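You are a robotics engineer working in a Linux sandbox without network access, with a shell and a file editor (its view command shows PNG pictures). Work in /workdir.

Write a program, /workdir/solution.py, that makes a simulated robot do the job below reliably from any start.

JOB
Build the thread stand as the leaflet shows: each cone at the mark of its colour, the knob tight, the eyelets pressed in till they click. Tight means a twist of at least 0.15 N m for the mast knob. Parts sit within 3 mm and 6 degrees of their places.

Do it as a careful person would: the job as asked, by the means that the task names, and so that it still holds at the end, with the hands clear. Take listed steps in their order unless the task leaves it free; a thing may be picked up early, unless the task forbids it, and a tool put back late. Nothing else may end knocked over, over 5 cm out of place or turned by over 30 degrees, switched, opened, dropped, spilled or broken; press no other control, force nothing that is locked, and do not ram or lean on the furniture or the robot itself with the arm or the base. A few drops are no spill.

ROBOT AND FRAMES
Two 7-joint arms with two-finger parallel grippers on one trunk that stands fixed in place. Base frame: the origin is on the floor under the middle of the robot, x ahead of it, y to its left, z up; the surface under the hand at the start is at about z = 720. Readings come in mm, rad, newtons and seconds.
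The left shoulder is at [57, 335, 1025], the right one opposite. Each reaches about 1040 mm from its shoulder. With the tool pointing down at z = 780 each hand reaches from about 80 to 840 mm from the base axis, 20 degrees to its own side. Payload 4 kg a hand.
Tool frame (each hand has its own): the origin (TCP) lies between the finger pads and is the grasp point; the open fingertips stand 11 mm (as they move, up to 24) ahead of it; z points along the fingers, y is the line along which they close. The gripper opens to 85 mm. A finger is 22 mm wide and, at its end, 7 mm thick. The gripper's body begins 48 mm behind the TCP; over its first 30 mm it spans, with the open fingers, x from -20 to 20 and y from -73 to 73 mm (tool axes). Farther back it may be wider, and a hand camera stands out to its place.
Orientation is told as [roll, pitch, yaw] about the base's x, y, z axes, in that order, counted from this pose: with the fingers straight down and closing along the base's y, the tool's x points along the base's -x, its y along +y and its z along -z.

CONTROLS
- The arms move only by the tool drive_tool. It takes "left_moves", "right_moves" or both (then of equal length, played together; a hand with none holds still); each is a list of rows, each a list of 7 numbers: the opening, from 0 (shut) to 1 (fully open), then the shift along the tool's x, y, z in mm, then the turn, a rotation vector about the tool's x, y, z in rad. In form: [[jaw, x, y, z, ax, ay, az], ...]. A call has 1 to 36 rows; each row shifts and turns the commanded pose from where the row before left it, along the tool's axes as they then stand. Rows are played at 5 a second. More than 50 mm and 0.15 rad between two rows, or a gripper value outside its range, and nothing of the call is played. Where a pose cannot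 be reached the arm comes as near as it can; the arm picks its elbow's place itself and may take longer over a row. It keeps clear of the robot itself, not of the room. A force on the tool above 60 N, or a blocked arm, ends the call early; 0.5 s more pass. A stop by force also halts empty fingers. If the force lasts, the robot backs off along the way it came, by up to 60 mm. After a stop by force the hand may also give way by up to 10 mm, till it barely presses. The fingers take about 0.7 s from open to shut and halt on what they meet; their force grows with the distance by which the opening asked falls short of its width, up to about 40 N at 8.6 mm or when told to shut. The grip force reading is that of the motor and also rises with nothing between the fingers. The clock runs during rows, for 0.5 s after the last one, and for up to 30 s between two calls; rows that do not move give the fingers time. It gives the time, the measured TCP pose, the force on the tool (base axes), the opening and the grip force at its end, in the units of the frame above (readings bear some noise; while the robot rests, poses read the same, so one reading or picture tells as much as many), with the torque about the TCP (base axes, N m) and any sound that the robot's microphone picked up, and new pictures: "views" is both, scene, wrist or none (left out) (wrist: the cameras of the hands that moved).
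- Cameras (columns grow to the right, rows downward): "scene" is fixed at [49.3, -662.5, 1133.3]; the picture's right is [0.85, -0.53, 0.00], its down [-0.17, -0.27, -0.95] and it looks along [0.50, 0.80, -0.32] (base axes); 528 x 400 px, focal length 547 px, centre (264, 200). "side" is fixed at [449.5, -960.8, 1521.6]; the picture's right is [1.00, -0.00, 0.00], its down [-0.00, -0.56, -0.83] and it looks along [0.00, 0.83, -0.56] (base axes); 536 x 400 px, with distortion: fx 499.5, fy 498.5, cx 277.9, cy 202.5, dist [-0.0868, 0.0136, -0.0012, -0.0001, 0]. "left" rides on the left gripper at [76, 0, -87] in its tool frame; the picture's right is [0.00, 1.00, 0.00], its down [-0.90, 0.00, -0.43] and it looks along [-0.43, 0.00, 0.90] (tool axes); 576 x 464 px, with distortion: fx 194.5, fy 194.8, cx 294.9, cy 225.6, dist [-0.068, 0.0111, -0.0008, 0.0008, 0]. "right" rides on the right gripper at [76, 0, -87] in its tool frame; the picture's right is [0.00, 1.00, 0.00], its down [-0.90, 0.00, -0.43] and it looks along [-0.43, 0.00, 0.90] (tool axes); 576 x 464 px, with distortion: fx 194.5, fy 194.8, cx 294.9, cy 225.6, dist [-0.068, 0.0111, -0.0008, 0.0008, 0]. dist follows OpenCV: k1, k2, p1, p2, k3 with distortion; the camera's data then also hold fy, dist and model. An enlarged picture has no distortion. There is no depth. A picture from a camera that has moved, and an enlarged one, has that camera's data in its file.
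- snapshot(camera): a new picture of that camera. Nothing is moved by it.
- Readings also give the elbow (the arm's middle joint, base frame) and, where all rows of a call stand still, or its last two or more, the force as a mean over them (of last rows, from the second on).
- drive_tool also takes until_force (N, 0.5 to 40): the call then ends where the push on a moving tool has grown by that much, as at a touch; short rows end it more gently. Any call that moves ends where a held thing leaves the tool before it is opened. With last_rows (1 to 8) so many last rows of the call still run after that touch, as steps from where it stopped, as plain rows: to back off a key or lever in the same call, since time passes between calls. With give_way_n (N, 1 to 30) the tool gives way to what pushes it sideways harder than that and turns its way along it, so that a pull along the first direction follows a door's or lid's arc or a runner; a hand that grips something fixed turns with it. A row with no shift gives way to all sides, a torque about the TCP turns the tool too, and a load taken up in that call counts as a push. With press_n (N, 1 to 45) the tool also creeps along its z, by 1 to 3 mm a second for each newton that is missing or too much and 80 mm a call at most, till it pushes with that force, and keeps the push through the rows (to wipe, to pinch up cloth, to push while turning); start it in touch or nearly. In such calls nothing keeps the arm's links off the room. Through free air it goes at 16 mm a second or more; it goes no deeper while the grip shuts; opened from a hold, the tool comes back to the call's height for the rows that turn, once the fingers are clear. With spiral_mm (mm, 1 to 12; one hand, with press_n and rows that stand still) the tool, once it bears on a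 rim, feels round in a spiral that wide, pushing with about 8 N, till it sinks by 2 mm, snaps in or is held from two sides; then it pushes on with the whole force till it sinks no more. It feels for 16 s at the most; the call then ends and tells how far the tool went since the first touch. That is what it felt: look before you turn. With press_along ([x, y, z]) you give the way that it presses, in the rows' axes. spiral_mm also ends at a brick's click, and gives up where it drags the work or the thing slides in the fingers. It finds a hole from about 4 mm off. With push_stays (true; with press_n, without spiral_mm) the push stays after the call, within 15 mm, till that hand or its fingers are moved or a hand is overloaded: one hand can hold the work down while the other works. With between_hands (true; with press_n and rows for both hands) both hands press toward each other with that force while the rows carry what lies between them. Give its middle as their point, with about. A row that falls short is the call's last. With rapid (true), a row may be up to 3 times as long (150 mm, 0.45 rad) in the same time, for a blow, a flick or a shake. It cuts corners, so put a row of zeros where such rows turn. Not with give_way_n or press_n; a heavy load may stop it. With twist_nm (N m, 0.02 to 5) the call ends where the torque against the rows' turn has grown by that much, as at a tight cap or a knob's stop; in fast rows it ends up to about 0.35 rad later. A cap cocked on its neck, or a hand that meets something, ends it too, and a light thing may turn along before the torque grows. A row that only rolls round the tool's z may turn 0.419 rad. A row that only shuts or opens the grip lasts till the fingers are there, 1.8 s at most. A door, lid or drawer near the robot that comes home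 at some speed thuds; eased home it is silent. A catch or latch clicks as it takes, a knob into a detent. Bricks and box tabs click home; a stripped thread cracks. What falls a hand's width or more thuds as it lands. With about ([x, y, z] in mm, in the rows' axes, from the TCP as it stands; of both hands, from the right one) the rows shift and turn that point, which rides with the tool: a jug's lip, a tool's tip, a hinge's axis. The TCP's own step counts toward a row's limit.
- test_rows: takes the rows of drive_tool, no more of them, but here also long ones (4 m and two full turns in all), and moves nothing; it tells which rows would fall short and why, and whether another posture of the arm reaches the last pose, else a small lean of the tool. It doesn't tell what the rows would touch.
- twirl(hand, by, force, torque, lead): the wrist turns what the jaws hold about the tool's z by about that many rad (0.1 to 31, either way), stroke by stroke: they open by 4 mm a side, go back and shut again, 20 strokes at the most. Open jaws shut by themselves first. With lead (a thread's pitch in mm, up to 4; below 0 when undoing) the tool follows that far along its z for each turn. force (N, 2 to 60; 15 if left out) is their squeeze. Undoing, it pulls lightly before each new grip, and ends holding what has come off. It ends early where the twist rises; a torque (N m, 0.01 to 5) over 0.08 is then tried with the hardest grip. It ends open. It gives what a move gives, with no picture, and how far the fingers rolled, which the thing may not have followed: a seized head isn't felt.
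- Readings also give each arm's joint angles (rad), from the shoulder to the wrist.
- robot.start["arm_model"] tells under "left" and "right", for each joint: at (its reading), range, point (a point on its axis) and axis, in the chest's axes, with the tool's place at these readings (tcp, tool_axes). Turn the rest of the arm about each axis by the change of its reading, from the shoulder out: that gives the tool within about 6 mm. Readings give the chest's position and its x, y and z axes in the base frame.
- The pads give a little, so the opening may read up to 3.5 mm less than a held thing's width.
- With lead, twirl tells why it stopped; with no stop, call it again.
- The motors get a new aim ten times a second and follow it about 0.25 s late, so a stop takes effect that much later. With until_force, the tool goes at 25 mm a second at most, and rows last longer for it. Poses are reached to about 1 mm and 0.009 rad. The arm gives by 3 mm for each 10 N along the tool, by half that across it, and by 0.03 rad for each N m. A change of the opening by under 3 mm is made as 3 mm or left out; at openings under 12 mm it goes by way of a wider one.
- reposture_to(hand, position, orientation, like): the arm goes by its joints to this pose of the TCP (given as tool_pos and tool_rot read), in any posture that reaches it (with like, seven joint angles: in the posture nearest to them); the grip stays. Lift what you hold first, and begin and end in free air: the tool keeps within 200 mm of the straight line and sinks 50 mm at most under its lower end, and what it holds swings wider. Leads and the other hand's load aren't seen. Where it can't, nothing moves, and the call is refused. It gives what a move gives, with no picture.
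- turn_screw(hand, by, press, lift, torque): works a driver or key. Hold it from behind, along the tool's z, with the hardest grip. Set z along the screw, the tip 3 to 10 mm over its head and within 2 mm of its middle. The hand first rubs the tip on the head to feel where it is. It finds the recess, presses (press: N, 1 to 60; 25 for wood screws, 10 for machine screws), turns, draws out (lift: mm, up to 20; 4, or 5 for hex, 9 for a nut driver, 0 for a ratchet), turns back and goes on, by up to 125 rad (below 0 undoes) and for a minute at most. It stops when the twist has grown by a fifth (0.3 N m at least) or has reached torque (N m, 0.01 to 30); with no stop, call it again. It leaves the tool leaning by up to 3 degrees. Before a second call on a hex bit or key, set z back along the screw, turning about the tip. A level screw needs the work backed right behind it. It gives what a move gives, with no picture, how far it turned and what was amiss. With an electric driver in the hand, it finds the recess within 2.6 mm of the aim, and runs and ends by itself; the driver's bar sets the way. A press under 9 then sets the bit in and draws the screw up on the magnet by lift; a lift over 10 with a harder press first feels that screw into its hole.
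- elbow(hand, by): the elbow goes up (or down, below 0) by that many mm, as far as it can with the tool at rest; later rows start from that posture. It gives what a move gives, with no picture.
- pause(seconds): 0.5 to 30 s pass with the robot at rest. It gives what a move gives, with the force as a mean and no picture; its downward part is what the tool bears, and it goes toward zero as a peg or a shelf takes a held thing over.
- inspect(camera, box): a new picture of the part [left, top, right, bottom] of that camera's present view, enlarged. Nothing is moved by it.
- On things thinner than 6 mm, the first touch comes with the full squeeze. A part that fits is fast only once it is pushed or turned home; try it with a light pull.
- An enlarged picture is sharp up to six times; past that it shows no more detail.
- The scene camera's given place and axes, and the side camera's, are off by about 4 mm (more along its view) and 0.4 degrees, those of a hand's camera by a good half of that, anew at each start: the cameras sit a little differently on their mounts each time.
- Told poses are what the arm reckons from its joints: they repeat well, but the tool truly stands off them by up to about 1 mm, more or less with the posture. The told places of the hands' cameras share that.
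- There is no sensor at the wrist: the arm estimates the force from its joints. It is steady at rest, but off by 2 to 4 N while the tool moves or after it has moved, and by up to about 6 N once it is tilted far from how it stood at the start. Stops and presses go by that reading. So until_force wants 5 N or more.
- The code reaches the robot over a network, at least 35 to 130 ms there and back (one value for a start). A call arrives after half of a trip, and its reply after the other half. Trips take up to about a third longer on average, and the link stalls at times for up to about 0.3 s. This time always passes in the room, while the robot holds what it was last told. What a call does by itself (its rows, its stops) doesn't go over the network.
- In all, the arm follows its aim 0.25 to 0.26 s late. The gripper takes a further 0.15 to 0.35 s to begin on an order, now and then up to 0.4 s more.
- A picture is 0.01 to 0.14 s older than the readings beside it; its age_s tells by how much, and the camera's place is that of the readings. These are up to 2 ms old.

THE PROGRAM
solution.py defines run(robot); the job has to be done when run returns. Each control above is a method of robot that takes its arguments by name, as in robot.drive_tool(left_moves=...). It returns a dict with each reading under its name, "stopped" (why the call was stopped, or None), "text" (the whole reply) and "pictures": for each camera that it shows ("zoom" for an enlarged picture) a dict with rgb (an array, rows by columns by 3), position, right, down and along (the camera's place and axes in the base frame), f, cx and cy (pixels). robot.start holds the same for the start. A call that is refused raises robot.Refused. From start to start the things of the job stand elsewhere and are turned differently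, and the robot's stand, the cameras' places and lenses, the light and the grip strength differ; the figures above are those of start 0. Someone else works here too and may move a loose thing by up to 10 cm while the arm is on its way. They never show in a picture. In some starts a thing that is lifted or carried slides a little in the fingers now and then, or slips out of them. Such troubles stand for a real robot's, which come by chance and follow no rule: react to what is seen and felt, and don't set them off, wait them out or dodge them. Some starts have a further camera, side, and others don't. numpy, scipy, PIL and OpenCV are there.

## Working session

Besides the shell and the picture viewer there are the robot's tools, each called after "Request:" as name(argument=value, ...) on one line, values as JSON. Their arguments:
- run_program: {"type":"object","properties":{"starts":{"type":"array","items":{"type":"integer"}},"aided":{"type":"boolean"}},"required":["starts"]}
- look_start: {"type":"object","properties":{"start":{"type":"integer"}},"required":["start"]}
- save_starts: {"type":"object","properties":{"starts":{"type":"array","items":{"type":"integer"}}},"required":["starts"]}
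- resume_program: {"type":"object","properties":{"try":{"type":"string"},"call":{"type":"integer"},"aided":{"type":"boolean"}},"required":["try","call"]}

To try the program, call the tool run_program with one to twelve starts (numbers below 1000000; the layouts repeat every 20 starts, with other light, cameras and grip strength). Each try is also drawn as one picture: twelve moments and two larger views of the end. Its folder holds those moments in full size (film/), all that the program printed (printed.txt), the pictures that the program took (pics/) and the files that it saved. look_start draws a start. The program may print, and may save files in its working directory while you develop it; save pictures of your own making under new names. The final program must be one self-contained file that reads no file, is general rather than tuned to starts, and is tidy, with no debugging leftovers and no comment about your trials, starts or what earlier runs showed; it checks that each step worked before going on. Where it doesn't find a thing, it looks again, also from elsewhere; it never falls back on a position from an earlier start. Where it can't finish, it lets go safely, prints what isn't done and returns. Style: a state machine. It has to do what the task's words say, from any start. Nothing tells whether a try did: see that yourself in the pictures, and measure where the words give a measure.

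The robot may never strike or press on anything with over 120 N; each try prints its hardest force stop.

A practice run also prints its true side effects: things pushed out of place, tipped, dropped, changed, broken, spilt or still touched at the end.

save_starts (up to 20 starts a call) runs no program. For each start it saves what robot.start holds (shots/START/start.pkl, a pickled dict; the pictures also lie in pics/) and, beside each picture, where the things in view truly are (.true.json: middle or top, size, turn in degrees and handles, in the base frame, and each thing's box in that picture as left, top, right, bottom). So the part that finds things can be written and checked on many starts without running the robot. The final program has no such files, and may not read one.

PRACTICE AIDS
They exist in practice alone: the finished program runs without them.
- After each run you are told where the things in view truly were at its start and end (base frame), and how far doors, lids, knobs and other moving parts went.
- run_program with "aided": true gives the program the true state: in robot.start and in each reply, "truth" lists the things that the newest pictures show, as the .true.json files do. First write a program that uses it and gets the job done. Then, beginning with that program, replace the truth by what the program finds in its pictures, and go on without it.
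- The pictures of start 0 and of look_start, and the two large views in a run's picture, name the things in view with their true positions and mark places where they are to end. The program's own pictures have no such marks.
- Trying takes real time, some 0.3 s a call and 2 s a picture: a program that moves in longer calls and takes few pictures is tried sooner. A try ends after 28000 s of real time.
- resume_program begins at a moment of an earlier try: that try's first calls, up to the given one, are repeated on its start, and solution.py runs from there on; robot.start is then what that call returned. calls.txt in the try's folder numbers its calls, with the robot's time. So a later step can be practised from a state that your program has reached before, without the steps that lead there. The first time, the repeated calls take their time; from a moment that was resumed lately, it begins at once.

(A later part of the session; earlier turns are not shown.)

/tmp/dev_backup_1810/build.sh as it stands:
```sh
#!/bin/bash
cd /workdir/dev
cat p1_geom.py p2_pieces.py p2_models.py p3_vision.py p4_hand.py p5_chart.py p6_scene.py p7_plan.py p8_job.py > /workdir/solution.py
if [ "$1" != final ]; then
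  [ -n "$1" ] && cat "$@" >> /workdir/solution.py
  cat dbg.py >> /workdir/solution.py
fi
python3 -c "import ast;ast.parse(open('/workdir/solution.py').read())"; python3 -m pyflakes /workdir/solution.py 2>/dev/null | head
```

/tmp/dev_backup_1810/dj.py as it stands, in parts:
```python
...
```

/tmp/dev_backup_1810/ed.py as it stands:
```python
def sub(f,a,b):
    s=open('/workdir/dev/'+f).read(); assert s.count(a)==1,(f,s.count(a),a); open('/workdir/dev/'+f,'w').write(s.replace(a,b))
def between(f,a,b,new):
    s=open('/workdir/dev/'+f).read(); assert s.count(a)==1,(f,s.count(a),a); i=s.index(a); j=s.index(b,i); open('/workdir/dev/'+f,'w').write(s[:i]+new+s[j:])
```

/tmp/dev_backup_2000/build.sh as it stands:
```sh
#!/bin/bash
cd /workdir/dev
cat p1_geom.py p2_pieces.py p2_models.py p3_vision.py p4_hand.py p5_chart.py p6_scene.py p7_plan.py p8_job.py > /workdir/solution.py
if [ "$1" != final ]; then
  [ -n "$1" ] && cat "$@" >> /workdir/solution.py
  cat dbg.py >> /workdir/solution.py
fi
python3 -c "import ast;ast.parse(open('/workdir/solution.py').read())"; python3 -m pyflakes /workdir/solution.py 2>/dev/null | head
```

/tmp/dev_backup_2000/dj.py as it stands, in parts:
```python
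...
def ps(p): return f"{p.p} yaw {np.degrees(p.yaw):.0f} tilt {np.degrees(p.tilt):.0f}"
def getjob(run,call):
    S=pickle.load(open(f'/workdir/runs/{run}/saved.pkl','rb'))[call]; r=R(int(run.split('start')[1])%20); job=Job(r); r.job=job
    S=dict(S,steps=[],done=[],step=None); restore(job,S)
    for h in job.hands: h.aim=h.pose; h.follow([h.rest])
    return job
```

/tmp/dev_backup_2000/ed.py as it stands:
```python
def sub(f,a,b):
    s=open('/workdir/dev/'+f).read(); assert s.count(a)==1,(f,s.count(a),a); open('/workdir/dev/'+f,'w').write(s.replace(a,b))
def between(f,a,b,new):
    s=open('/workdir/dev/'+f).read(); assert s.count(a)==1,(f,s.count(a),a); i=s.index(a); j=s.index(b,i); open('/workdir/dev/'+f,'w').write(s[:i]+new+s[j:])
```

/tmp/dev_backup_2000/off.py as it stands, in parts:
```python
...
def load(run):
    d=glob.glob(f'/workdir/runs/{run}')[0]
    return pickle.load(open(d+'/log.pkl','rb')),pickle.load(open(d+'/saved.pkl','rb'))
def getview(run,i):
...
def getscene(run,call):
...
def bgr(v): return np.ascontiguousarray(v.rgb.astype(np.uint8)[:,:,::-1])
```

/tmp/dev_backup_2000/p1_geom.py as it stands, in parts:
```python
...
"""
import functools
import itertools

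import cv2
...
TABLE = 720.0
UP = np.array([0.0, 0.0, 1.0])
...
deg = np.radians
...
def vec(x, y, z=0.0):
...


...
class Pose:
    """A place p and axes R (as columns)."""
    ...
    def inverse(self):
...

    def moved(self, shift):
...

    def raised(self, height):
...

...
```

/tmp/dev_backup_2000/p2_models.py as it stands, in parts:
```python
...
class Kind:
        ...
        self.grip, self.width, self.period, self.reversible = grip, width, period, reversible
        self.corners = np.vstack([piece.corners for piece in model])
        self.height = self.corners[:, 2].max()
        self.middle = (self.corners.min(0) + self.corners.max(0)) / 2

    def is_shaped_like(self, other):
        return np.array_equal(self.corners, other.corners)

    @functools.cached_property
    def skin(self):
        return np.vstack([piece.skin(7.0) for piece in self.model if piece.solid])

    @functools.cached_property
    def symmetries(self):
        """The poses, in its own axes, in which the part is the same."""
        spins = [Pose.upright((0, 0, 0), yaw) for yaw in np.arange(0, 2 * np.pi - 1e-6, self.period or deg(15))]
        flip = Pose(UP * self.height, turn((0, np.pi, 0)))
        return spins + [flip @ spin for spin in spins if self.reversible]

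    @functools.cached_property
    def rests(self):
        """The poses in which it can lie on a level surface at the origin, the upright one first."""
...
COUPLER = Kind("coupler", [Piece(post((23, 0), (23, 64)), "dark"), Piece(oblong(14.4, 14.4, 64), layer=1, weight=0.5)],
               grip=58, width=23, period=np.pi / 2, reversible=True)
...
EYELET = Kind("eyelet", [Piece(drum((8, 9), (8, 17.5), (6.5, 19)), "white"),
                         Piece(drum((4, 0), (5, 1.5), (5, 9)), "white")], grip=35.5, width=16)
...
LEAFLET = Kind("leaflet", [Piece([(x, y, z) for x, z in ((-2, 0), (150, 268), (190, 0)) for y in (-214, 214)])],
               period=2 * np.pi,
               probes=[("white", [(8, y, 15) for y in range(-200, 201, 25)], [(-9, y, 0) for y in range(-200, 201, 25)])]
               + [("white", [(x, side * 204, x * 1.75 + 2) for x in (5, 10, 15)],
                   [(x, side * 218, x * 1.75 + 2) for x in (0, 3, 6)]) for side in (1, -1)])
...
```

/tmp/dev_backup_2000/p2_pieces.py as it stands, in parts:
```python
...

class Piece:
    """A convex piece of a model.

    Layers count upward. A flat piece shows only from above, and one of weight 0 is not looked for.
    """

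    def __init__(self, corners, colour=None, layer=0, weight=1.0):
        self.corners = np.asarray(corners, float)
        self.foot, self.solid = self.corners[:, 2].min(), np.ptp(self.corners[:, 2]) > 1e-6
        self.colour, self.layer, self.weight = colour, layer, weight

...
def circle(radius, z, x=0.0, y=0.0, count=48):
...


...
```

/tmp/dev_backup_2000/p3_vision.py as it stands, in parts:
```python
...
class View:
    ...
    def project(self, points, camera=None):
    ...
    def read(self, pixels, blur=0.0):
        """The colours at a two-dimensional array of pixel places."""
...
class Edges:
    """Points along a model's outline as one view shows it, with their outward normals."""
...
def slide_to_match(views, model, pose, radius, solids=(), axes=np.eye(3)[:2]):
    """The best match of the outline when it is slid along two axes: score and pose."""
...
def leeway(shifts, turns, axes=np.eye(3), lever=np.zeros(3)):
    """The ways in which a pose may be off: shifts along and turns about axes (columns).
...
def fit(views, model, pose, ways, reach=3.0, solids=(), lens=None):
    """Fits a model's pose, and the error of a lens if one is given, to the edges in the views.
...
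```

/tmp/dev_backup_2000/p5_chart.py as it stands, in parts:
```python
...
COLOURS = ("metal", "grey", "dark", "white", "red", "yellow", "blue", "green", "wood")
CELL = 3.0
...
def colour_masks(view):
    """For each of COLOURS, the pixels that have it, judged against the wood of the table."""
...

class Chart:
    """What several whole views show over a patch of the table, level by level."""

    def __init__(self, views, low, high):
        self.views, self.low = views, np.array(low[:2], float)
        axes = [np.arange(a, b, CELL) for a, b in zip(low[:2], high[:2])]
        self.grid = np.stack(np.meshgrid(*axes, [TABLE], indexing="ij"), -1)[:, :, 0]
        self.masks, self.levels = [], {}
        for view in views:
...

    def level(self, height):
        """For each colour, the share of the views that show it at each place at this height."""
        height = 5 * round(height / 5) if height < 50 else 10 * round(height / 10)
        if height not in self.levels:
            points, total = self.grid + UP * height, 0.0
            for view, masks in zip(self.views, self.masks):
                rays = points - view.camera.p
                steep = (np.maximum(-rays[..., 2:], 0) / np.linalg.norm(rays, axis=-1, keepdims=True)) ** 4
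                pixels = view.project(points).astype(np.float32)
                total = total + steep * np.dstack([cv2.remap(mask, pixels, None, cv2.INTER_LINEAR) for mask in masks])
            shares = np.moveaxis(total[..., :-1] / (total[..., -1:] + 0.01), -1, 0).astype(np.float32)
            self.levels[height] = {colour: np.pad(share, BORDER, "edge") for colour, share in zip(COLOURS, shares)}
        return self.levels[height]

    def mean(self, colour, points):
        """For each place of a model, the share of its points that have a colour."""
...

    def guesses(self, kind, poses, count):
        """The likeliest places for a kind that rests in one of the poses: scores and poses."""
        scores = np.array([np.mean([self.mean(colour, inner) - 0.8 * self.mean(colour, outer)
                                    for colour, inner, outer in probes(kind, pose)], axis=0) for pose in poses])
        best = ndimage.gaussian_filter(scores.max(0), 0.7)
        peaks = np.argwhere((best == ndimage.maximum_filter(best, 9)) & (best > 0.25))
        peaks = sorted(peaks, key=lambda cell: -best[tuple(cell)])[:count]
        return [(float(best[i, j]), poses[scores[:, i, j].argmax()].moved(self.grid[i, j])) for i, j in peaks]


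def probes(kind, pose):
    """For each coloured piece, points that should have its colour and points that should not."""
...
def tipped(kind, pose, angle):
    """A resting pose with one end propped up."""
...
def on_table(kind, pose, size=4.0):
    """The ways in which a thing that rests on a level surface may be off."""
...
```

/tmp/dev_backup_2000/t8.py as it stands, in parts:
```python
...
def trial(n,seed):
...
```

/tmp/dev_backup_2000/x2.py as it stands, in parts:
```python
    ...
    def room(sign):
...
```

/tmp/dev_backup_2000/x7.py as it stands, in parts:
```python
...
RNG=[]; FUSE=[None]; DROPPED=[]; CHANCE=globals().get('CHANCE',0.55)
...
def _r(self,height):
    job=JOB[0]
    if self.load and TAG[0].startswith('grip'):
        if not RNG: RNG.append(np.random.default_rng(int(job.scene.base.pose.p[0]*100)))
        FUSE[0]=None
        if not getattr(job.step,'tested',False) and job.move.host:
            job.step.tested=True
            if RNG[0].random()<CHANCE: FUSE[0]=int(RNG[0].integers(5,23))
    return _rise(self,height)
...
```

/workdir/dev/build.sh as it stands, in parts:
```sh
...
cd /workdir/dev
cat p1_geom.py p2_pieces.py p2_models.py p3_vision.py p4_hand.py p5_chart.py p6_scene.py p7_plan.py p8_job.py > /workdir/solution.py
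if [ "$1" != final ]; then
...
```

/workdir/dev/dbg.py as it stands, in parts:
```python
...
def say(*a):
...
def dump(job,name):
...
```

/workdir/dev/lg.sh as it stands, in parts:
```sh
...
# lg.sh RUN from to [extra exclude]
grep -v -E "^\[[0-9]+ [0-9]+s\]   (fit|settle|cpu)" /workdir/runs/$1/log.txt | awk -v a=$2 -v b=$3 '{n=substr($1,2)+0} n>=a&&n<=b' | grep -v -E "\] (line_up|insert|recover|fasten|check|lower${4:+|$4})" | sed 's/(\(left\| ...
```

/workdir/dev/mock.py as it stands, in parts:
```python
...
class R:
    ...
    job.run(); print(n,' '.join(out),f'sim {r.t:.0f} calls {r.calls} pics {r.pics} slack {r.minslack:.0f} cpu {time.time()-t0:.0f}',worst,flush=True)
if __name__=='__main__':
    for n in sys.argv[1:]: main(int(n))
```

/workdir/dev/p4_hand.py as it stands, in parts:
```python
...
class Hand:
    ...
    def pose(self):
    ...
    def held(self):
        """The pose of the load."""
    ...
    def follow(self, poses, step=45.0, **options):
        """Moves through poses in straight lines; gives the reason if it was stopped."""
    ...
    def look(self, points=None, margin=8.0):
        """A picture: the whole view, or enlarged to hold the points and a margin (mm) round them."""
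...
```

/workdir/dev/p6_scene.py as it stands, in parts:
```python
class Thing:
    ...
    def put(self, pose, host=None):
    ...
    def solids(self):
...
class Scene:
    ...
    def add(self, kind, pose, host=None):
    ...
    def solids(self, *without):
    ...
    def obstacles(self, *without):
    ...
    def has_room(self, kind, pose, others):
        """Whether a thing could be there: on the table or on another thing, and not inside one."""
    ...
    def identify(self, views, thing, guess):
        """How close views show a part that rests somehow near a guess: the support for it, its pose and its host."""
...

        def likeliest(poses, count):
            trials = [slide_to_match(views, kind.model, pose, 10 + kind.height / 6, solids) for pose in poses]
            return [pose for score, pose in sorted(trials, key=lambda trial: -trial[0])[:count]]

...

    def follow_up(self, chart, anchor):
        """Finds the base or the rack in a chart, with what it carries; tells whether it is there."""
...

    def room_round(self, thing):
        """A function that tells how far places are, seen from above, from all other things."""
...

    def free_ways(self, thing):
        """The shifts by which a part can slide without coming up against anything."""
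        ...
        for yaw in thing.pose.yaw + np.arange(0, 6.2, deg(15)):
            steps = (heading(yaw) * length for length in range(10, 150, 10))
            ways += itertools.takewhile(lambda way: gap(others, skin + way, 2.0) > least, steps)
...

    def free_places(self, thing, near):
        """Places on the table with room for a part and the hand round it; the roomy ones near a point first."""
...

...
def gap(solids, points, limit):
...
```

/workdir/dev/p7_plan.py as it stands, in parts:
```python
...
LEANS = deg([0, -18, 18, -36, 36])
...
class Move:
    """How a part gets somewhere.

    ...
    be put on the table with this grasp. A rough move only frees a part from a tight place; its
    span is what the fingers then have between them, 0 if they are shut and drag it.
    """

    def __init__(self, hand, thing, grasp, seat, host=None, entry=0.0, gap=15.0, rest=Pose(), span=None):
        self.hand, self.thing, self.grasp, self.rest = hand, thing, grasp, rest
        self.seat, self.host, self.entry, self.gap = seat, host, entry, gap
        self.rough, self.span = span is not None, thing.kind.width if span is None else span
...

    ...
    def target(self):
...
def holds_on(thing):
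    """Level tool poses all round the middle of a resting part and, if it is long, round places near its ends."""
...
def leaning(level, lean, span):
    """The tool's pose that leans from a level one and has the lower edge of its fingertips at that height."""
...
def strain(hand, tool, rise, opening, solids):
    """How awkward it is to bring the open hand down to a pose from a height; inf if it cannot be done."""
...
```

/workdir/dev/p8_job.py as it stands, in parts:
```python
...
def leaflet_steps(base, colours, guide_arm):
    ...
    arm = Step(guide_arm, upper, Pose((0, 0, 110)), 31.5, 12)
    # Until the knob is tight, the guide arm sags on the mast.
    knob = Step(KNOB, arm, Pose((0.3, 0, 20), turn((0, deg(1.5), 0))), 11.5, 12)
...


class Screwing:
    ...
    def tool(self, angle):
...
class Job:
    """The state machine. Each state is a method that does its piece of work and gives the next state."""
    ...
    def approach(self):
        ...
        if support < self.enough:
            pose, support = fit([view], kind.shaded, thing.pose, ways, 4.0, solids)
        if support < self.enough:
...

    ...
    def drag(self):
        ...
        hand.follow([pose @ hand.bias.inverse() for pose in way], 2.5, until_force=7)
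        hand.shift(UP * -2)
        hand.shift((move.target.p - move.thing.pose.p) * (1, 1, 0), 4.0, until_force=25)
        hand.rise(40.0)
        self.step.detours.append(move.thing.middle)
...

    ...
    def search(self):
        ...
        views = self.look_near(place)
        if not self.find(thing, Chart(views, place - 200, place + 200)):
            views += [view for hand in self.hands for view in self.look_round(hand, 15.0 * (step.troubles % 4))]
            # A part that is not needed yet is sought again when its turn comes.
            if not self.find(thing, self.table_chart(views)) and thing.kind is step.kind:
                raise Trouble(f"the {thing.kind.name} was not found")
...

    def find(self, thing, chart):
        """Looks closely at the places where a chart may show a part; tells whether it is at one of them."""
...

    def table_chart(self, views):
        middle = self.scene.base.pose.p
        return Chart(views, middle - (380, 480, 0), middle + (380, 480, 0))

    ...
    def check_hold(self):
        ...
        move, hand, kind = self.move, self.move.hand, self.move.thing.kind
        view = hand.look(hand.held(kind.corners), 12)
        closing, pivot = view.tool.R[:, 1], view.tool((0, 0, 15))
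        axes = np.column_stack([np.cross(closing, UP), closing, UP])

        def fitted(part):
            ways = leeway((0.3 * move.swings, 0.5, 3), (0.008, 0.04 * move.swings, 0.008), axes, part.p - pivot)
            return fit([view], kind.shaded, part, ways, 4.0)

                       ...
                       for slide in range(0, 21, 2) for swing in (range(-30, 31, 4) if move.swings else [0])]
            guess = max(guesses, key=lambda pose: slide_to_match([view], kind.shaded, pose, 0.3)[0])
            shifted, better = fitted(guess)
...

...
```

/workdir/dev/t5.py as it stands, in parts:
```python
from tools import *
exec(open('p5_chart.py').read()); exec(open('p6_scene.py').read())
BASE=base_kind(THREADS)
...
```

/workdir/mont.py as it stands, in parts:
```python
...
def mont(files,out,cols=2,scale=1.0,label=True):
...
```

```bash
cd /workdir/dev; cat > /tmp/e2.py <<'EOF'
exec(open('/workdir/dev/ed.py').read())
between('p5_chart.py','class Chart:','    def level(self, height):','''def silhouette(view, solids, margin):
    """The pixels that solids cover, and a margin round them."""
    covered = np.zeros(view.rgb.shape[:2], np.uint8)
    for solid in solids:
        cv2.fillConvexPoly(covered, cv2.convexHull(view.project(solid.corners).astype(np.int32)), 1)
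    return cv2.dilate(covered, np.ones((2 * margin + 1,) * 2)) > 0


class Chart:
    """What several whole views show over a patch of the table, level by level.

    With the solids of the known things, it also tells where there is something new of any colour.
    """

    def __init__(self, views, low, high, known=None):
        self.views, self.low = views, np.array(low[:2], float)
        axes = [np.arange(a, b, CELL) for a, b in zip(low[:2], high[:2])]
        self.grid = np.stack(np.meshgrid(*axes, [TABLE], indexing="ij"), -1)[:, :, 0]
        self.colours = COLOURS + ("new",) if known else COLOURS
        self.masks, self.levels = [], {}
        for view in views:
            masks = list(colour_masks(view))
            if known:
                masks.append(~masks[COLOURS.index("wood")] & ~silhouette(view, known, 2))
            free = np.float32(~silhouette(view, view.hand_solids, 3))
            self.masks.append([mask * free for mask in masks] + [free])

''')
sub('p5_chart.py','zip(COLOURS, shares)}','zip(self.colours, shares)}')
sub('p5_chart.py','''    def guesses(self, kind, poses, count):
        """The likeliest places for a kind that rests in one of the poses: scores and poses."""
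        scores = np.array([np.mean([self.mean(colour, inner) - 0.8 * self.mean(colour, outer)
                                    for colour, inner, outer in probes(kind, pose)], axis=0) for pose in poses])
''','''    def score(self, kind, pose):
        """For each place, how well a kind that rests there in a pose would stand out."""
        def contrast(colour, inner, outer):
            return self.mean(colour, inner) - 0.8 * self.mean(colour, outer)

        patches = probes(kind, pose)
        score = np.mean([contrast(*patch) for patch in patches], axis=0)
        if "new" in self.colours and kind.width:
            score = np.maximum(score, 0.8 * contrast("new", *patches[0][1:]))
        return score

    def guesses(self, kind, poses, count):
        """The likeliest places for a kind that rests in one of the poses: scores and poses."""
        scores = np.array([self.score(kind, pose) for pose in poses])
''')
sub('p8_job.py','Chart(views, place - 200, place + 200)):','Chart(views, place - 200, place + 200, self.scene.solids(thing))):')
sub('p8_job.py','if not self.find(thing, self.table_chart(views)) and','if not self.find(thing, self.table_chart(views, self.scene.solids(thing))) and')
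sub('p8_job.py','''    def table_chart(self, views):
        middle = self.scene.base.pose.p
        return Chart(views, middle - (380, 480, 0), middle + (380, 480, 0))''','''    def table_chart(self, views, known=None):
        middle = self.scene.base.pose.p
        return Chart(views, middle - (380, 480, 0), middle + (380, 480, 0), known)''')
EOF
python3 /tmp/e2.py; cat > t10.py <<'EOF'
# guesses of logged searches: t10.py run call...
exec(open('/workdir/dev/off.py').read())
import types,re
run=sys.argv[1]; L,SV=load(run); txt=open(glob.glob(f'/workdir/runs/{run}')[0]+'/log.txt').read().split('\n')
calls=[int(c) for c in sys.argv[2:]] or [int(l[1:].split()[0]) for l in txt if '] search:' in l]
for call in calls:
    sc,S,K=getscene(run,call)
    if S['missing'] is None: continue
    th=sc.things[S['missing']]; idx=[i for i,e in enumerate(L) if e['call']>call and e['tag'].startswith('search')][:3]; V=[getview(run,i) for i in idx]
    job=Job.__new__(Job); job.scene=sc; job.steps=leaflet_steps(sc.base,S['colours'],K['guide arm'])
    for s,i in zip(job.steps,S['steps']): s.thing=None if i is None else sc.things[i]
    place=vec(*th.middle[:2],720); true=[l for l in txt if 'TRUE' in l and int(l[1:].split()[0])<=call+3][-1]
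    print(call,th.kind.name,idx,re.sub(r'.*TRUE ','',true)[:52])
    for known in (None,sc.solids(th)):
        t0=time.time(); G=job.guesses(th,Chart(V,place-200,place+200,known))
        print('   ',[f"{g.middle.round().astype(int)}t{np.degrees(g.pose.tilt):.0f}" for g in G[:4]],f'{time.time()-t0:.0f}s')
EOF
python3 t10.py 022_start449 | head -24
```

```text
72 pad [17, 18, 19] rubber pad [407.0, 285.0, 808.0] tilt 0 yaw -129.0 [
    ['[408 283 724]t0'] 1s
    ['[408 283 724]t0'] 1s
136 pad [30, 31, 32] rubber pad [540.0, -17.0, 738.0] tilt 0 yaw -164.0 [
    ['[315 186 724]t0', '[296 191 747]t90'] 1s
    ['[315 186 724]t0', '[296 191 747]t90'] 1s
203 pad [43, 44, 45] rubber pad [357.0, 90.0, 731.0] tilt 14 yaw -109.0 [
    ['[355  90 724]t0', '[528 -12 756]t0', '[344  94 747]t90'] 1s
    ['[355  90 724]t0', '[528 -12 756]t0', '[344  94 747]t90'] 1s
290 cone holder [62, 63, 64] cone holder [320.0, 24.0, 735.0] tilt 96 yaw 174.0 [
    ['[321  20 735]t96', '[500  97 749]t96', '[321  23 740]t180', '[320  19 740]t0'] 2s
    ['[321  20 735]t96', '[500  97 749]t96', '[321  23 740]t180', '[320  19 740]t0'] 2s
463 red cone [94, 95, 96] red thread cone [765.0, 314.0, 774.0] tilt 0 yaw 4.0
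    ['[764 313 774]t0', '[789 313 742]t95', '[754 317 774]t180'] 1s
    ['[764 313 774]t0', '[789 313 742]t95', '[754 317 774]t180', '[473 455 742]t95'] 1s
598 coupler [120, 121, 122] mast coupler [632.0, -37.0, 731.0] tilt 90 yaw 37.0 
    [] 1s
    ['[622 -43 746]t90', '[639 -38 732]t90', '[622 -32 752]t0', '[623 -32 766]t0'] 2s
659 coupler [138, 139, 140] mast coupler [632.0, -37.0, 731.0] tilt 90 yaw 37.0 
    [] 1s
    ['[637 -38 732]t90', '[624 -29 752]t0', '[634 -62 752]t0', '[623 -32 766]t0'] 1s
711 coupler [153, 154, 155] mast coupler [632.0, -37.0, 731.0] tilt 90 yaw 37.0 
    [] 1s
    ['[624 -30 752]t0', '[640 -38 732]t90', '[622 -32 766]t0', '[623 -49 752]t0'] 2s
```

```bash
cd /workdir/dev; ./build.sh final; cat > /tmp/a4.py <<'EOF'
exec(open('/workdir/dev/off.py').read())
run='022_start449'; sc,S,K=getscene(run,598); V=[getview(run,i) for i in (120,121,122)]
th=[t for t in sc.things if t.kind is COUPLER][0]; place=vec(*th.middle[:2],720)
job=Job.__new__(Job); job.scene=sc; job.steps=[]
G=job.guesses(th,Chart(V,place-200,place+200,sc.solids(th)))
for g in G[:3]:
    s,p,h=sc.identify(V,th,g); print(g.middle,round(s,2),p(COUPLER.middle),np.degrees(p.tilt),p.R[:,2],gap(sc.solids(th),p(COUPLER.skin),20))
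    if g is G[0]: pickle.dump((p.p,p.R),open('/tmp/pose.pkl','wb'))
EOF
python3 /tmp/a4.py; cat > t11.py <<'EOF'
# plan from a logged state: t11.py run call [pose.pkl]
exec(open('/workdir/dev/dj.py').read())
def replay(run,call,pose=None):
    job=getjob(run,call); S=pickle.load(open(f'/workdir/runs/{run}/saved.pkl','rb'))[call]; sc=job.scene
    for s,i,d in zip(job.steps,S['steps'],S['done']): s.thing=None if i is None else sc.things[i]; s.done=d
    if pose: sc.things[S['missing']].put(pose)
    job.missing=None; state=job.choose; out=[]
    try:
        for _ in range(200):
            if state==job.approach:
                m=job.move; print(m.thing.kind.name,m.hand.name,'span',round(m.span),ps(m.thing.pose@m.grasp),'->',ps(m.target@m.grasp),'T%.0f'%np.degrees(m.target.tilt))
                if m.host and m.thing.pose.tilt<.1 and all(t.pose.tilt<.1 for t in sc.things): break
            if state==job.drag:
                m=job.move; d=m.target.p-m.thing.pose.p; state=state(); job.missing=None; m.thing.put(m.thing.pose.moved(d))
            else: state=state(); job.missing=None
    except Trouble as e: print('TROUBLE',e)
    return job
if __name__=='__main__': replay(sys.argv[1],int(sys.argv[2]),Pose(*pickle.load(open(sys.argv[3],'rb'))) if sys.argv[3:] else None)
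EOF
python3 t11.py 022_start449 598 /tmp/pose.pkl; echo; python3 t11.py 022_start427 321; echo; python3 t11.py 022_start471 380;  echo; python3 t11.py 022_start471 400; grep -c OK /tmp/t8_all2.txt; grep FAIL /tmp/t8_all2.txt
```

```text
[622.35 -42.79 745.5 ] 0.34 [639.75 -40.05 731.5 ] 90.0 [-0.03 -1.    0.  ] -4.600000000000023
[639.32 -38.38 731.5 ] 0.34 [639.9  -38.48 731.5 ] 90.0 [-0.01 -1.    0.  ] -4.600000000000023
[622.08 -31.94 752.  ] 0.38 [639.7 -38.5 731.5] 90.0 [-0.02 -1.    0.  ] -4.600000000000023
coupler left span 0 [640.3 -22.1 767. ] yaw 75 tilt 180 -> [622.9 -79.5 767. ] yaw 75 tilt 180 T90
coupler left span 0 [626.9 -64.6 769.2] yaw -105 tilt 162 -> [621.6 -73.1 769.2] yaw -105 tilt 162 T90
TROUBLE the coupler cannot be reached

cone holder left span 31 [ 301.8 -105.6  745.7] yaw 14 tilt 174 -> [267.5 -74.9 745.7] yaw 30 tilt 174 T96
cone holder left span 31 [273.7 -71.3 746. ] yaw -150 tilt 144 -> [321.  289.1 753.5] yaw -90 tilt 120 T0
cone holder left span 31 [321.  301.4 758. ] yaw 45 tilt 180 -> [475.7 134.6 780.6] yaw 14 tilt 180 T0

cone holder left span 31 [331.7  44.3 745.1] yaw -105 tilt 135 -> [365.1 -13.1 747. ] yaw 90 tilt 141 T96
cone holder right span 31 [365.1 -31.7 746. ] yaw 90 tilt 144 -> [275.7  56.8 753.5] yaw -30 tilt 120 T0
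cone holder right span 31 [265.1  63.  758. ] yaw 15 tilt 180 -> [468.7   7.1 780.6] yaw 1 tilt 180 T0

cone holder left span 31 [348.5 216.  745.7] yaw 60 tilt 174 -> [331.5 106.7 745.7] yaw 30 tilt 174 T96
cone holder left span 31 [337.7 110.3 746. ] yaw -150 tilt 144 -> [325.1 190.7 753.5] yaw -90 tilt 120 T0
cone holder left span 31 [325.1 203.  758. ] yaw 15 tilt 180 -> [468.7   7.1 780.6] yaw 1 tilt 180 T0
39
```

```bash
cd /workdir/dev; cat > /tmp/a5.py <<'EOF'
exec(open('/workdir/dev/off.py').read())
run='022_start449'; sc,S,K=getscene(run,598); V=[getview(run,i) for i in (120,121,122)]
th=[t for t in sc.things if t.kind is COUPLER][0]
p=Pose(*pickle.load(open('/tmp/pose.pkl','rb'))); q=p.moved(vec(632,-37,731.5)-p(COUPLER.middle))
out=[]
for m in (COUPLER.model,[Piece(x.corners,None,x.layer,x.weight) for x in COUPLER.model]):
  for s in (sc.solids(th),[]):
    r,sup=fit(V,m,q,on_table(COUPLER,q),4.0,s); print(r(COUPLER.middle),r.R[:,2],sup,gap(sc.solids(th),r(COUPLER.skin),20))
for v in V:
    im=bgr(v)
    for pose,c in((p,(0,0,255)),(r,(0,255,0))):
        for u in v.project(pose(Edges(v,COUPLER.model,pose).points)): cv2.circle(im,tuple(np.round(u*16).astype(int)),10,c,-1,cv2.LINE_AA,4)
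    lf=[t for t in sc.things if t.kind is LEAFLET][0]
    for u in v.project(lf.pose([(-2,y,0) for y in range(-214,0,4)])): cv2.circle(im,tuple(np.round(u*16).astype(int)),10,(255,0,0),-1,cv2.LINE_AA,4)
    c=v.project(q(COUPLER.middle)).astype(int); x0,y0=max(c[0]-100,0),max(c[1]-100,0); out.append(cv2.resize(np.clip(im[y0:y0+200,x0:x0+200]*1.6,0,255).astype(np.uint8),None,fx=2,fy=2))
mont(out,'/tmp/m.png',3,1.0)
EOF
python3 /tmp/a5.py
```

```text
[631.09 -38.31 731.5 ] [-0.01 -1.    0.  ] 0.34554811582256867 0.08039232241759464
[631.09 -38.31 731.5 ] [-0.01 -1.    0.  ] 0.34554811582256867 0.08039232241759464
[633.78 -38.48 731.5 ] [-0. -1.  0.] 0.8412986573142925 -0.289731104070313
[633.78 -38.47 731.5 ] [-0. -1.  0.] 0.8280534323955607 -0.2830661748823218
```

View /tmp/m.png

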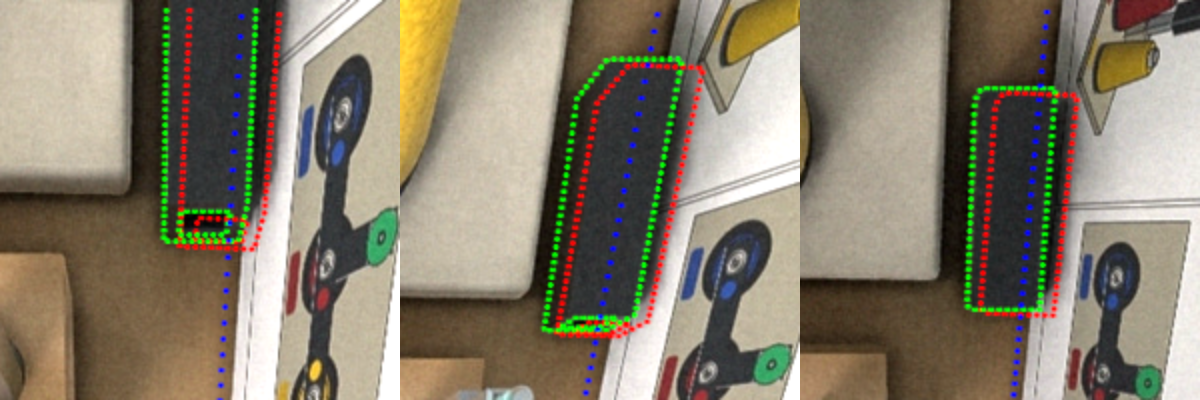

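```bash
cd /workdir/dev; cat > /tmp/e3.py <<'EOF'
exec(open('/workdir/dev/ed.py').read())
sub('p2_models.py','''    @functools.cached_property
    def shaded(self):
        """The model in the hand's shade, where white and grey tell nothing."""
        return [Piece(piece.corners, None if piece.colour in ("white", "grey") else piece.colour,
                      piece.layer, piece.weight) for piece in self.model]
''','''    def without(self, colours):
        """The model as it looks in a light in which some colours tell nothing."""
        return [Piece(piece.corners, None if piece.colour in colours else piece.colour, piece.layer, piece.weight)
                for piece in self.model]
''')
sub('p8_job.py','fit([view], kind.shaded, thing.pose, ways, 4.0, solids)','fit([view], kind.without(DULL), thing.pose, ways, 4.0, solids)')
sub('p8_job.py','''        view = hand.look(hand.held(kind.corners), 12)
        closing''','''        view, shaded = hand.look(hand.held(kind.corners), 12), kind.without(("white", "grey"))
        closing''')
sub('p8_job.py','return fit([view], kind.shaded, part, ways, 4.0)','return fit([view], shaded, part, ways, 4.0)')
sub('p8_job.py','slide_to_match([view], kind.shaded, pose, 0.3)','slide_to_match([view], shaded, pose, 0.3)')
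sub('p2_pieces.py','''

class Piece:''','''
DULL = ("white", "grey", "dark")


class Piece:''')
between('p6_scene.py','        def likeliest(poses, count):','    def follow_up','''        def likeliest(model, poses):
            trials = [slide_to_match(views, model, pose, 10 + kind.height / 6, solids) for pose in poses]
            return [pose for score, pose in sorted(trials, key=lambda trial: -trial[0])[:4]]

        def lying(model):
            poses = [pose.moved(vec(*(place - pose(kind.middle))[:2], level))
                     for level in levels for poses in lies_of(kind) for pose in poses]
            return [fit(views, model, pose, on_table(kind, pose), 6.0, solids)
                    for pose in [guess.pose, *likeliest(model, poses)]]

        def propped(model):
            poses = [tipped(kind, pose, deg(angle)) for pose, _ in flat for angle in (-30, -15, 0, 15, 30)]
            for pose in likeliest(model, poses):
                for reach in (12.0, 6.0):
                    ways = leeway((4, 4, 8), (0.15, 0.15, 0.15), lever=pose.p - pose(kind.middle))
                    pose, support = fit(views, model, pose, ways, reach, solids)
                yield pose, support

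        def attempts():
            yield flat, 0.0
            yield propped(kind.model), 0.08
            yield lying(kind.without(DULL)), 0.12

        flat, found = lying(kind.model), [(0.0, guess.pose, None)]
        for fits, doubt in attempts():
            for pose, support in fits:
                if guess.host and pose.tilt < 0.1 and np.linalg.norm(pose.p - guess.pose.p) < 4:
                    found.append((support - doubt + 0.08, pose, guess.host))
                elif self.has_room(kind, pose, solids):
                    found.append((support - doubt, pose, None))
            if max(entry[0] for entry in found) >= 0.7:
                break
        return max(found, key=lambda entry: entry[0] + 0.05 * (entry[1].tilt < 0.1))

''')
EOF
python3 /tmp/e3.py; sed -i 's/^DULL = \(.*\)$/DULL = \1/' p2_pieces.py; sed -n 1,14p p2_pieces.py; ./build.sh final; python3 /tmp/a4.py;  python3 t11.py 022_start449 598 /tmp/pose.pkl
```

```text
# ---------------------------------------------------------------- convex shapes

# The way in which red, green and blue change at the edge of a patch of each colour.
SHADES = {None: (0, 0, 0), "metal": (0, 0, 0), "grey": (-0.5, -0.2, 0.4), "dark": (-0.33, -0.33, -0.33),
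          "hole": (-0.33, -0.33, -0.33), "white": (-0.1, 0.1, 0.7), "red": (0.6, -0.6, 0.0), "yellow": (0.3, 0.3, -0.6),
          "blue": (-0.6, 0.0, 0.6), "green": (-0.6, 0.6, 0.0)}

DULL = ("white", "grey", "dark")


class Piece:
    """A convex piece of a model.

[622.35 -42.79 745.5 ] 0.73 [633.8  -38.53 731.5 ] 90.0 [-0. -1.  0.] -0.3034735381159521
[639.32 -38.38 731.5 ] 0.73 [633.8  -38.53 731.5 ] 90.0 [-0. -1.  0.] -0.29547400378379507
[622.08 -31.94 752.  ] 0.73 [633.8  -38.53 731.5 ] 90.0 [-0. -1.  0.] -0.3000548011931983
coupler right span 0 [633.8 -56.5 767. ] yaw -105 tilt 180 -> [623.8 -73.8 767. ] yaw -105 tilt 180 T90
TROUBLE the coupler cannot be reached
```

```bash
cd /workdir/dev; cat > /tmp/a6.py <<'EOF'
exec(open('/workdir/dev/t11.py').read().split("if __name__=='__main__': replay")[0])
job=getjob('022_start449',598); sc=job.scene; th=[t for t in sc.things if t.kind is COUPLER][0]; th.put(Pose(*pickle.load(open('/tmp/pose.pkl','rb'))))
solids=sc.obstacles(th); h=job.hands[1]
for y in range(-20,-200,-20):
    ok=[]
    for yaw in range(0,360,15):
        for lean in (0,-9,9,-18,18,-27,27,-36,36,-50,50):
            c=strain(h,leaning(Pose.tool((630,y,743),deg(yaw)),deg(lean),0),40,0,solids)
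            if c<1e9: ok.append((round(c),yaw,lean))
    print(y,len(ok),sorted(ok)[:7])
EOF
python3 /tmp/a6.py;  grep -c OK /tmp/t8_all2.txt; grep FAIL /tmp/t8_all2.txt
```

```text
-20 59 [(23, 120, 0), (26, 240, 0), (30, 90, -9), (30, 90, 0), (31, 105, -9), (33, 75, 9), (33, 255, -9)]
-40 51 [(9, 105, 0), (14, 120, 0), (15, 255, 0), (16, 75, 0), (17, 315, 0), (19, 90, -9), (21, 270, 9)]
-60 56 [(2, 90, 0), (5, 75, 0), (5, 255, 0), (7, 270, 0), (18, 105, 0), (18, 285, 0), (24, 105, 9)]
-80 44 [(0, 75, 0), (1, 255, 0), (5, 240, 0), (19, 90, 9), (19, 270, -9), (25, 60, 0), (32, 75, 9)]
-100 51 [(35, 60, 0), (35, 240, 0), (48, 315, 9), (50, 45, 0), (50, 60, 9), (50, 75, 9), (50, 255, -9)]
-120 47 [(32, 135, 0), (32, 315, 0), (33, 315, 9), (44, 135, -9), (53, 45, 9), (53, 120, -9), (53, 300, 9)]
-140 78 [(14, 105, 0), (14, 120, 0), (14, 285, 0), (20, 90, -9), (20, 270, 9), (31, 300, 0), (36, 75, -18)]
-160 116 [(0, 90, 0), (0, 270, 0), (4, 105, 0), (4, 285, 0), (18, 75, -9), (18, 90, -9), (18, 105, 9)]
-180 143 [(4, 105, 0), (4, 285, 0), (6, 120, 0), (10, 90, 0), (10, 270, 0), (16, 75, 0), (16, 135, 0)]
69
```

```bash
cd /workdir/dev; cat > /tmp/e4.py <<'EOF'
exec(open('/workdir/dev/ed.py').read())
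between('p8_job.py','''        ways, room = self.scene.free_ways(thing)''','''    def approach(self):''','''        ways, room = self.scene.free_ways(thing), self.scene.room_round(thing)
        gains = np.minimum(room(thing.middle + ways), 70) - room(thing.middle) - np.linalg.norm(ways, axis=1) / 20
        goals = [k for k in np.argsort(-gains)[:6] if gains[k] > 3]
        for level, hand, lean in itertools.product(holds_on(thing), self.hands, LEANS):
            top = skin[np.linalg.norm((skin - level.p)[:, :2], axis=1) < 14, 2].max()
            tool = leaning(level.raised(top - level.p[2]) @ Pose((-8 * np.sign(lean), 0, 0)), lean, 0)
            first = strain(hand, tool, 40.0, 0, solids)
            for k in goals:
                # The hand may get only a part of the way; the next drag goes on from there.
                worst = first
                for share in np.linspace(0, 1, int(np.linalg.norm(ways[k]) / 15) + 2)[1:]:
                    if worst - 10 * gains[k] >= best[0]:
                        break
                    worst = max(worst, strain(hand, tool.moved(ways[k] * share), 40.0, 0, solids))
                    if worst - 10 * gains[k] * share < best[0]:
                        end = thing.pose.moved(ways[k] * share)
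                        move = Move(hand, thing, thing.pose.inverse() @ tool, end, span=0)
                        best = (worst - 10 * gains[k] * share, move, thing.pose)
        return best

''')
EOF
python3 /tmp/e4.py; ./build.sh final; time python3 t11.py 022_start449 598 /tmp/pose.pkl; grep -c OK /tmp/t8_all2.txt; grep FAIL /tmp/t8_all2.txt; grep -E "drag|pinch" /tmp/t8_all2.txt
```

```text
coupler right span 0 [633.8 -20.5 767. ] yaw -105 tilt 180 -> [618.3 -78.5 767. ] yaw -105 tilt 180 T90
TROUBLE the coupler cannot be reached
78
FAIL 9 69 eyelet t90 [ -25. -128.] gap 1 the eyelet cannot be reached cpu 12
OK   16 8 knob t90 [  15. -138.] gap 4 l[18, 18]T90 pinch27 l[0, 0]T90 l[30, 60]T0 l[0, 2] cpu 12
OK   5 12 yellow cone t95 [-46. 204.] gap 7 l[0, 0]T95 pinch53 l[35, 60]T0 l[8, 8] cpu 5
OK   9 21 cone holder t96 [ -46. -219.] gap 6 r[18, 18]T96 pinch47 r[6, 6]T96 r[36, 60]T0 r[0, 0] cpu 10
OK   5 29 eyelet t90 [ -96. -156.] gap 2 r[36, 36]T90 pinch20 l[30, 60]T0 l[0, 0] cpu 11
OK   15 36 threaded mast t90 [  77. -129.] gap 7 r[0, 0]T90 pinch33 r[30, 60]T0 l[8, 8] cpu 4
OK   12 44 lower mast t90 [  40. -170.] gap 2 r[0, 0]T90 drag120 r[30, 60]T0 l[0, 0] cpu 5
OK   0 48 knob t90 [ -22. -147.] gap 10 l[18, 18]T90 pinch29 l[0, 0]T90 l[30, 60]T0 l[0, 2] cpu 11
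OK   16 53 red cone t95 [105. 240.] gap 0 l[0, 0]T95 pinch41 l[5, 5]T95 l[35, 60]T0 r[0, 0] cpu 5
OK   3 54 lower mast t90 [-62. -47.] gap 6 r[36, 36]T90 pinch49 l[30, 60]T0 l[0, 0] cpu 4
OK   11 58 knob t90 [ 122. -233.] gap 5 r[18, 18]T90 pinch18 r[60, 30]T0 r[0, 2] cpu 4
OK   5 74 lower mast t90 [ -12. -131.] gap 1 l[36, 36]T90 pinch14 l[30, 60]T0 r[0, 0] cpu 5
real	0m13.300s
user	0m13.268s
sys	0m0.036s
```

```bash
cd /workdir/dev; python3 - <<'EOF'
exec(open('/workdir/dev/ed.py').read())
sub('p6_scene.py','for length in range(10, 150, 10))','for length in range(10, 230, 10))')
EOF
./build.sh final; time python3 t11.py 022_start449 598 /tmp/pose.pkl; grep -c -E "drag|pinch" /tmp/t8_all.txt;  grep -c OK /tmp/t8_all2.txt; grep FAIL /tmp/t8_all2.txt; grep -c -E "drag|pinch" /tmp/t8_all2.txt; awk '{print NF}' /tmp/t8_all2.txt | sort -n | uniq -c | tail -4
```

```text
coupler right span 0 [633.8 -20.5 767. ] yaw -105 tilt 180 -> [618.3 -78.5 767. ] yaw -105 tilt 180 T90
TROUBLE the coupler cannot be reached
14
89
FAIL 9 69 eyelet t90 [ -25. -128.] gap 1 the eyelet cannot be reached cpu 12
12
     22 19
      5 20
      5 21
      1 22
real	0m10.712s
user	0m10.597s
sys	0m0.040s
```

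```bash
cd /workdir/dev; cat > /tmp/a7.py <<'EOF'
exec(open('/workdir/dev/t11.py').read().split("if __name__=='__main__': replay")[0])
job=getjob('022_start449',598); sc=job.scene; th=[t for t in sc.things if t.kind is COUPLER][0]; th.put(Pose(*pickle.load(open('/tmp/pose.pkl','rb'))))
for d in (vec(0,0),vec(-15.5,-58)):
    th.put(th.pose.moved(d)); ways,room=sc.free_ways(th),sc.room_round(th)
    gains = np.minimum(room(th.middle + ways), 70) - room(th.middle) - np.linalg.norm(ways, axis=1) / 20
    print(th.middle,len(ways),[(ways[k][:2].round().tolist(),round(gains[k])) for k in np.argsort(-gains)[:8]])
print([(t.kind.name,t.middle.round()) for t in sc.things if np.linalg.norm(t.middle-th.middle)<200])
EOF
python3 /tmp/a7.py
```

```text
[633.8 -38.5 731.5] 53 [([-16.0, -58.0], 11), ([-18.0, -68.0], 9), ([-13.0, -48.0], 9), ([-10.0, -39.0], 7), ([-7.0, 7.0], 6), ([-7.0, -7.0], 6), ([-21.0, -77.0], 6), ([-9.0, -5.0], 6)]
[618.3 -96.5 731.5] 28 [([0.0, 0.0], 0), ([-0.0, -10.0], -1), ([-0.0, -20.0], -2), ([-3.0, -10.0], -2), ([-0.0, -30.0], -2), ([-0.0, -40.0], -4), ([3.0, -10.0], -4), ([-0.0, -50.0], -4)]
[('base', array([552.,  60., 762.])), ('rack', array([ 490., -111.,  736.])), ('eyelet', array([ 448., -111.,  752.])), ('eyelet', array([ 483., -111.,  752.])), ('lower mast', array([596.,  59., 794.])), ('threaded mast', array([ 571., -112.,  798.])), ('yellow cone', array([540., -17., 797.])), ('red cone', array([543.,  60., 797.])), ('pad', array([540., -18., 738.])), ('pad', array([542.,  60., 738.])), ('cone holder', array([542.,  60., 763.])), ('cone holder', array([541., -18., 763.])), ('knob', array([ 599., -191.,  727.])), ('coupler', array([618., -97., 732.]))]
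```

```bash
cd /workdir/dev; cat > /tmp/e5.py <<'EOF'
exec(open('/workdir/dev/ed.py').read())
between('p6_scene.py','    def free_ways(self, thing):','    def free_places','''    def way_out(self, thing):
        """The shifts, one after the other, by which a part can slide into the open; none if there is no way."""
        skin, room = thing.pose(thing.kind.skin), self.room_round(thing)
        others = [solid for solid in self.solids(thing) if solid.high[2] > skin[:, 2].min() + 4]
        least, queue, reached = gap(others, skin, 2.0) - 1, [(0.0, [(0, 0)])], set()
        while queue:
            cost, cells = heapq.heappop(queue)
            shift = vec(*cells[-1])
            if cells[-1] in reached or np.linalg.norm(shift) > 300 or gap(others, skin + shift, 2.0) < least:
                continue
            reached.add(cells[-1])
            free = room(skin + shift).min()
            if free > 40 and len(cells) > 4 and self.has_room(thing.kind, thing.pose.moved(shift), others):
                return [vec(*cell) for cell in cells]
            for x, y in itertools.product((-8, 0, 8), repeat=2):
                heapq.heappush(queue, (cost + np.hypot(x, y) * (1 + 20 / (free + 3)), [*cells, (shift[0] + x, shift[1] + y)]))
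        return []

''')
sub('p1_geom.py','import functools\n','import functools\nimport heapq\n')
between('p8_job.py','''        ways, room = self.scene.free_ways(thing)''','''    def approach(self):''','''        way = self.scene.way_out(thing)
        for level, hand, lean in itertools.product(holds_on(thing), self.hands, LEANS):
            top = skin[np.linalg.norm((skin - level.p)[:, :2], axis=1) < 14, 2].max()
            tool, worst = leaning(level.raised(top - level.p[2]) @ Pose((-8 * np.sign(lean), 0, 0)), lean, 0), 0.0
            # The hand may get only a part of the way; the next drag goes on from there.
            for k, shift in enumerate(way):
                worst = max(worst, strain(hand, tool.moved(shift), 40.0, 0, solids))
                if worst - 15 * len(way) >= best[0]:
                    break
                if k > 1 and worst - 15 * k < best[0]:
                    move = Move(hand, thing, thing.pose.inverse() @ tool, thing.pose.moved(shift), span=0, way=way[:k + 1])
                    best = (worst - 15 * k, move, thing.pose)
        return best

''')
sub('p8_job.py','''        hand.shift(UP * -2)
        hand.shift((move.target.p - move.thing.pose.p) * (1, 1, 0), 4.0, until_force=25)
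''','''        hand.shift(UP * -2)
        hand.follow([hand.aim.moved(shift) for shift in move.way], 4.0, until_force=25)
''')
sub('p7_plan.py','rest=Pose(), span=None):','rest=Pose(), span=None, way=()):')
sub('p7_plan.py','self.seat, self.host, self.entry, self.gap = seat, host, entry, gap','self.seat, self.host, self.entry, self.gap, self.way = seat, host, entry, gap, way')
sub('p7_plan.py','0 if they are shut and drag it.','0 if they are shut and drag it along a way.')
EOF
python3 /tmp/e5.py; ./build.sh final; time python3 t11.py 022_start449 598 /tmp/pose.pkl;  grep -c OK /tmp/t8_all2.txt; grep FAIL /tmp/t8_all2.txt; cat /tmp/t8s.py; python3 /tmp/t8s.py 44
```

```text
coupler left span 0 [633.8 -20.5 767. ] yaw -105 tilt 180 -> [625.8 -76.5 767. ] yaw -105 tilt 180 T90
coupler right span 0 [ 625.8 -127.9  769.2] yaw 90 tilt 162 -> [ 665.8 -263.9  769.2] yaw 90 tilt 162 T90
coupler right span 23 [ 665.8 -251.3  747. ] yaw 90 tilt 150 -> [324.5  51.6 772.8] yaw -60 tilt 120 T0
coupler right span 23 [316.7  65.  778. ] yaw -60 tilt 180 -> [595.4  58.6 881.5] yaw -1 tilt 180 T0
99
FAIL 9 69 eyelet t90 [ -25. -128.] gap 1 the eyelet cannot be reached cpu 12
import sys
A=sys.argv[1:]; sys.argv=['x']; __name__='t'
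exec(open('/workdir/dev/t8.py').read().split("if __name__=='__main__':\n  for")[0])
for seed in map(int,A): trial((seed*7+seed//10)%20,seed)
OK   12 44 lower mast t90 [  40. -170.] gap 2 l[18, 18]T90 drag237 r[30, 60]T0 r[8, 8] cpu 7
real	0m16.833s
user	0m16.742s
sys	0m0.072s
```

```bash
cd /workdir/dev; python3 - <<'EOF'
exec(open('/workdir/dev/ed.py').read())
sub('x7.py','if RNG[0].random()<CHANCE:','if RNG[0].random()<(0.3 if job.steps.index(job.step)<6 else 0.6 if job.steps.index(job.step)<9 or job.step.kind is EYELET else 0.85):')
open('/workdir/dev/x8.py','w').write('''
# force a pinch or a drag now and then
_table=Job.plan_to_table; _pinch=Job.plan_to_pinch
def _t(self,step,thing):
    if thing.pose.tilt>1 and not hasattr(thing,'forced') and RNG: thing.forced=RNG[0].choice(['no','pinch','drag'] if not thing.kind.period else ['no','pinch','drag','drag']); thing.forced_at=CALLS[0]; say('  FORCED',thing.forced)
    if getattr(thing,'forced_at',-1)==CALLS[0] and thing.forced!='no':
        plan=(self.plan_to_drag if thing.forced=='drag' else self.plan_to_pinch)(step,thing)
        if plan[1]: return plan
    return _table(self,step,thing)
Job.plan_to_table=_t
''')
EOF
./build.sh final; python3 mock.py 10 16; ./build.sh x7.py x8.py
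```

```text
The thread stand is built.
10 padL padL padL conR conR conR[8, 8] yelL redL bluL lowL[8, 8] couR[16, 16] thrL[16, 16] guiL[8, 8] knoRT knoL[8, 10] eyeR[0, 4] eyeR[8, 11] eyeL[0, 4] sim 778 calls 411 pics 105 slack -0 cpu 13 [2.8, 'choose']
The thread stand is built.
16 padL padL padL[16, 16] conR conR conL yelL redL bluL lowR couR thrR guiR knoR[16, 15] eyeR[0, 4] eyeR[0, 4] eyeR[0, 4] sim 740 calls 404 pics 102 slack -2 cpu 9 [1.8, 'choose']
```

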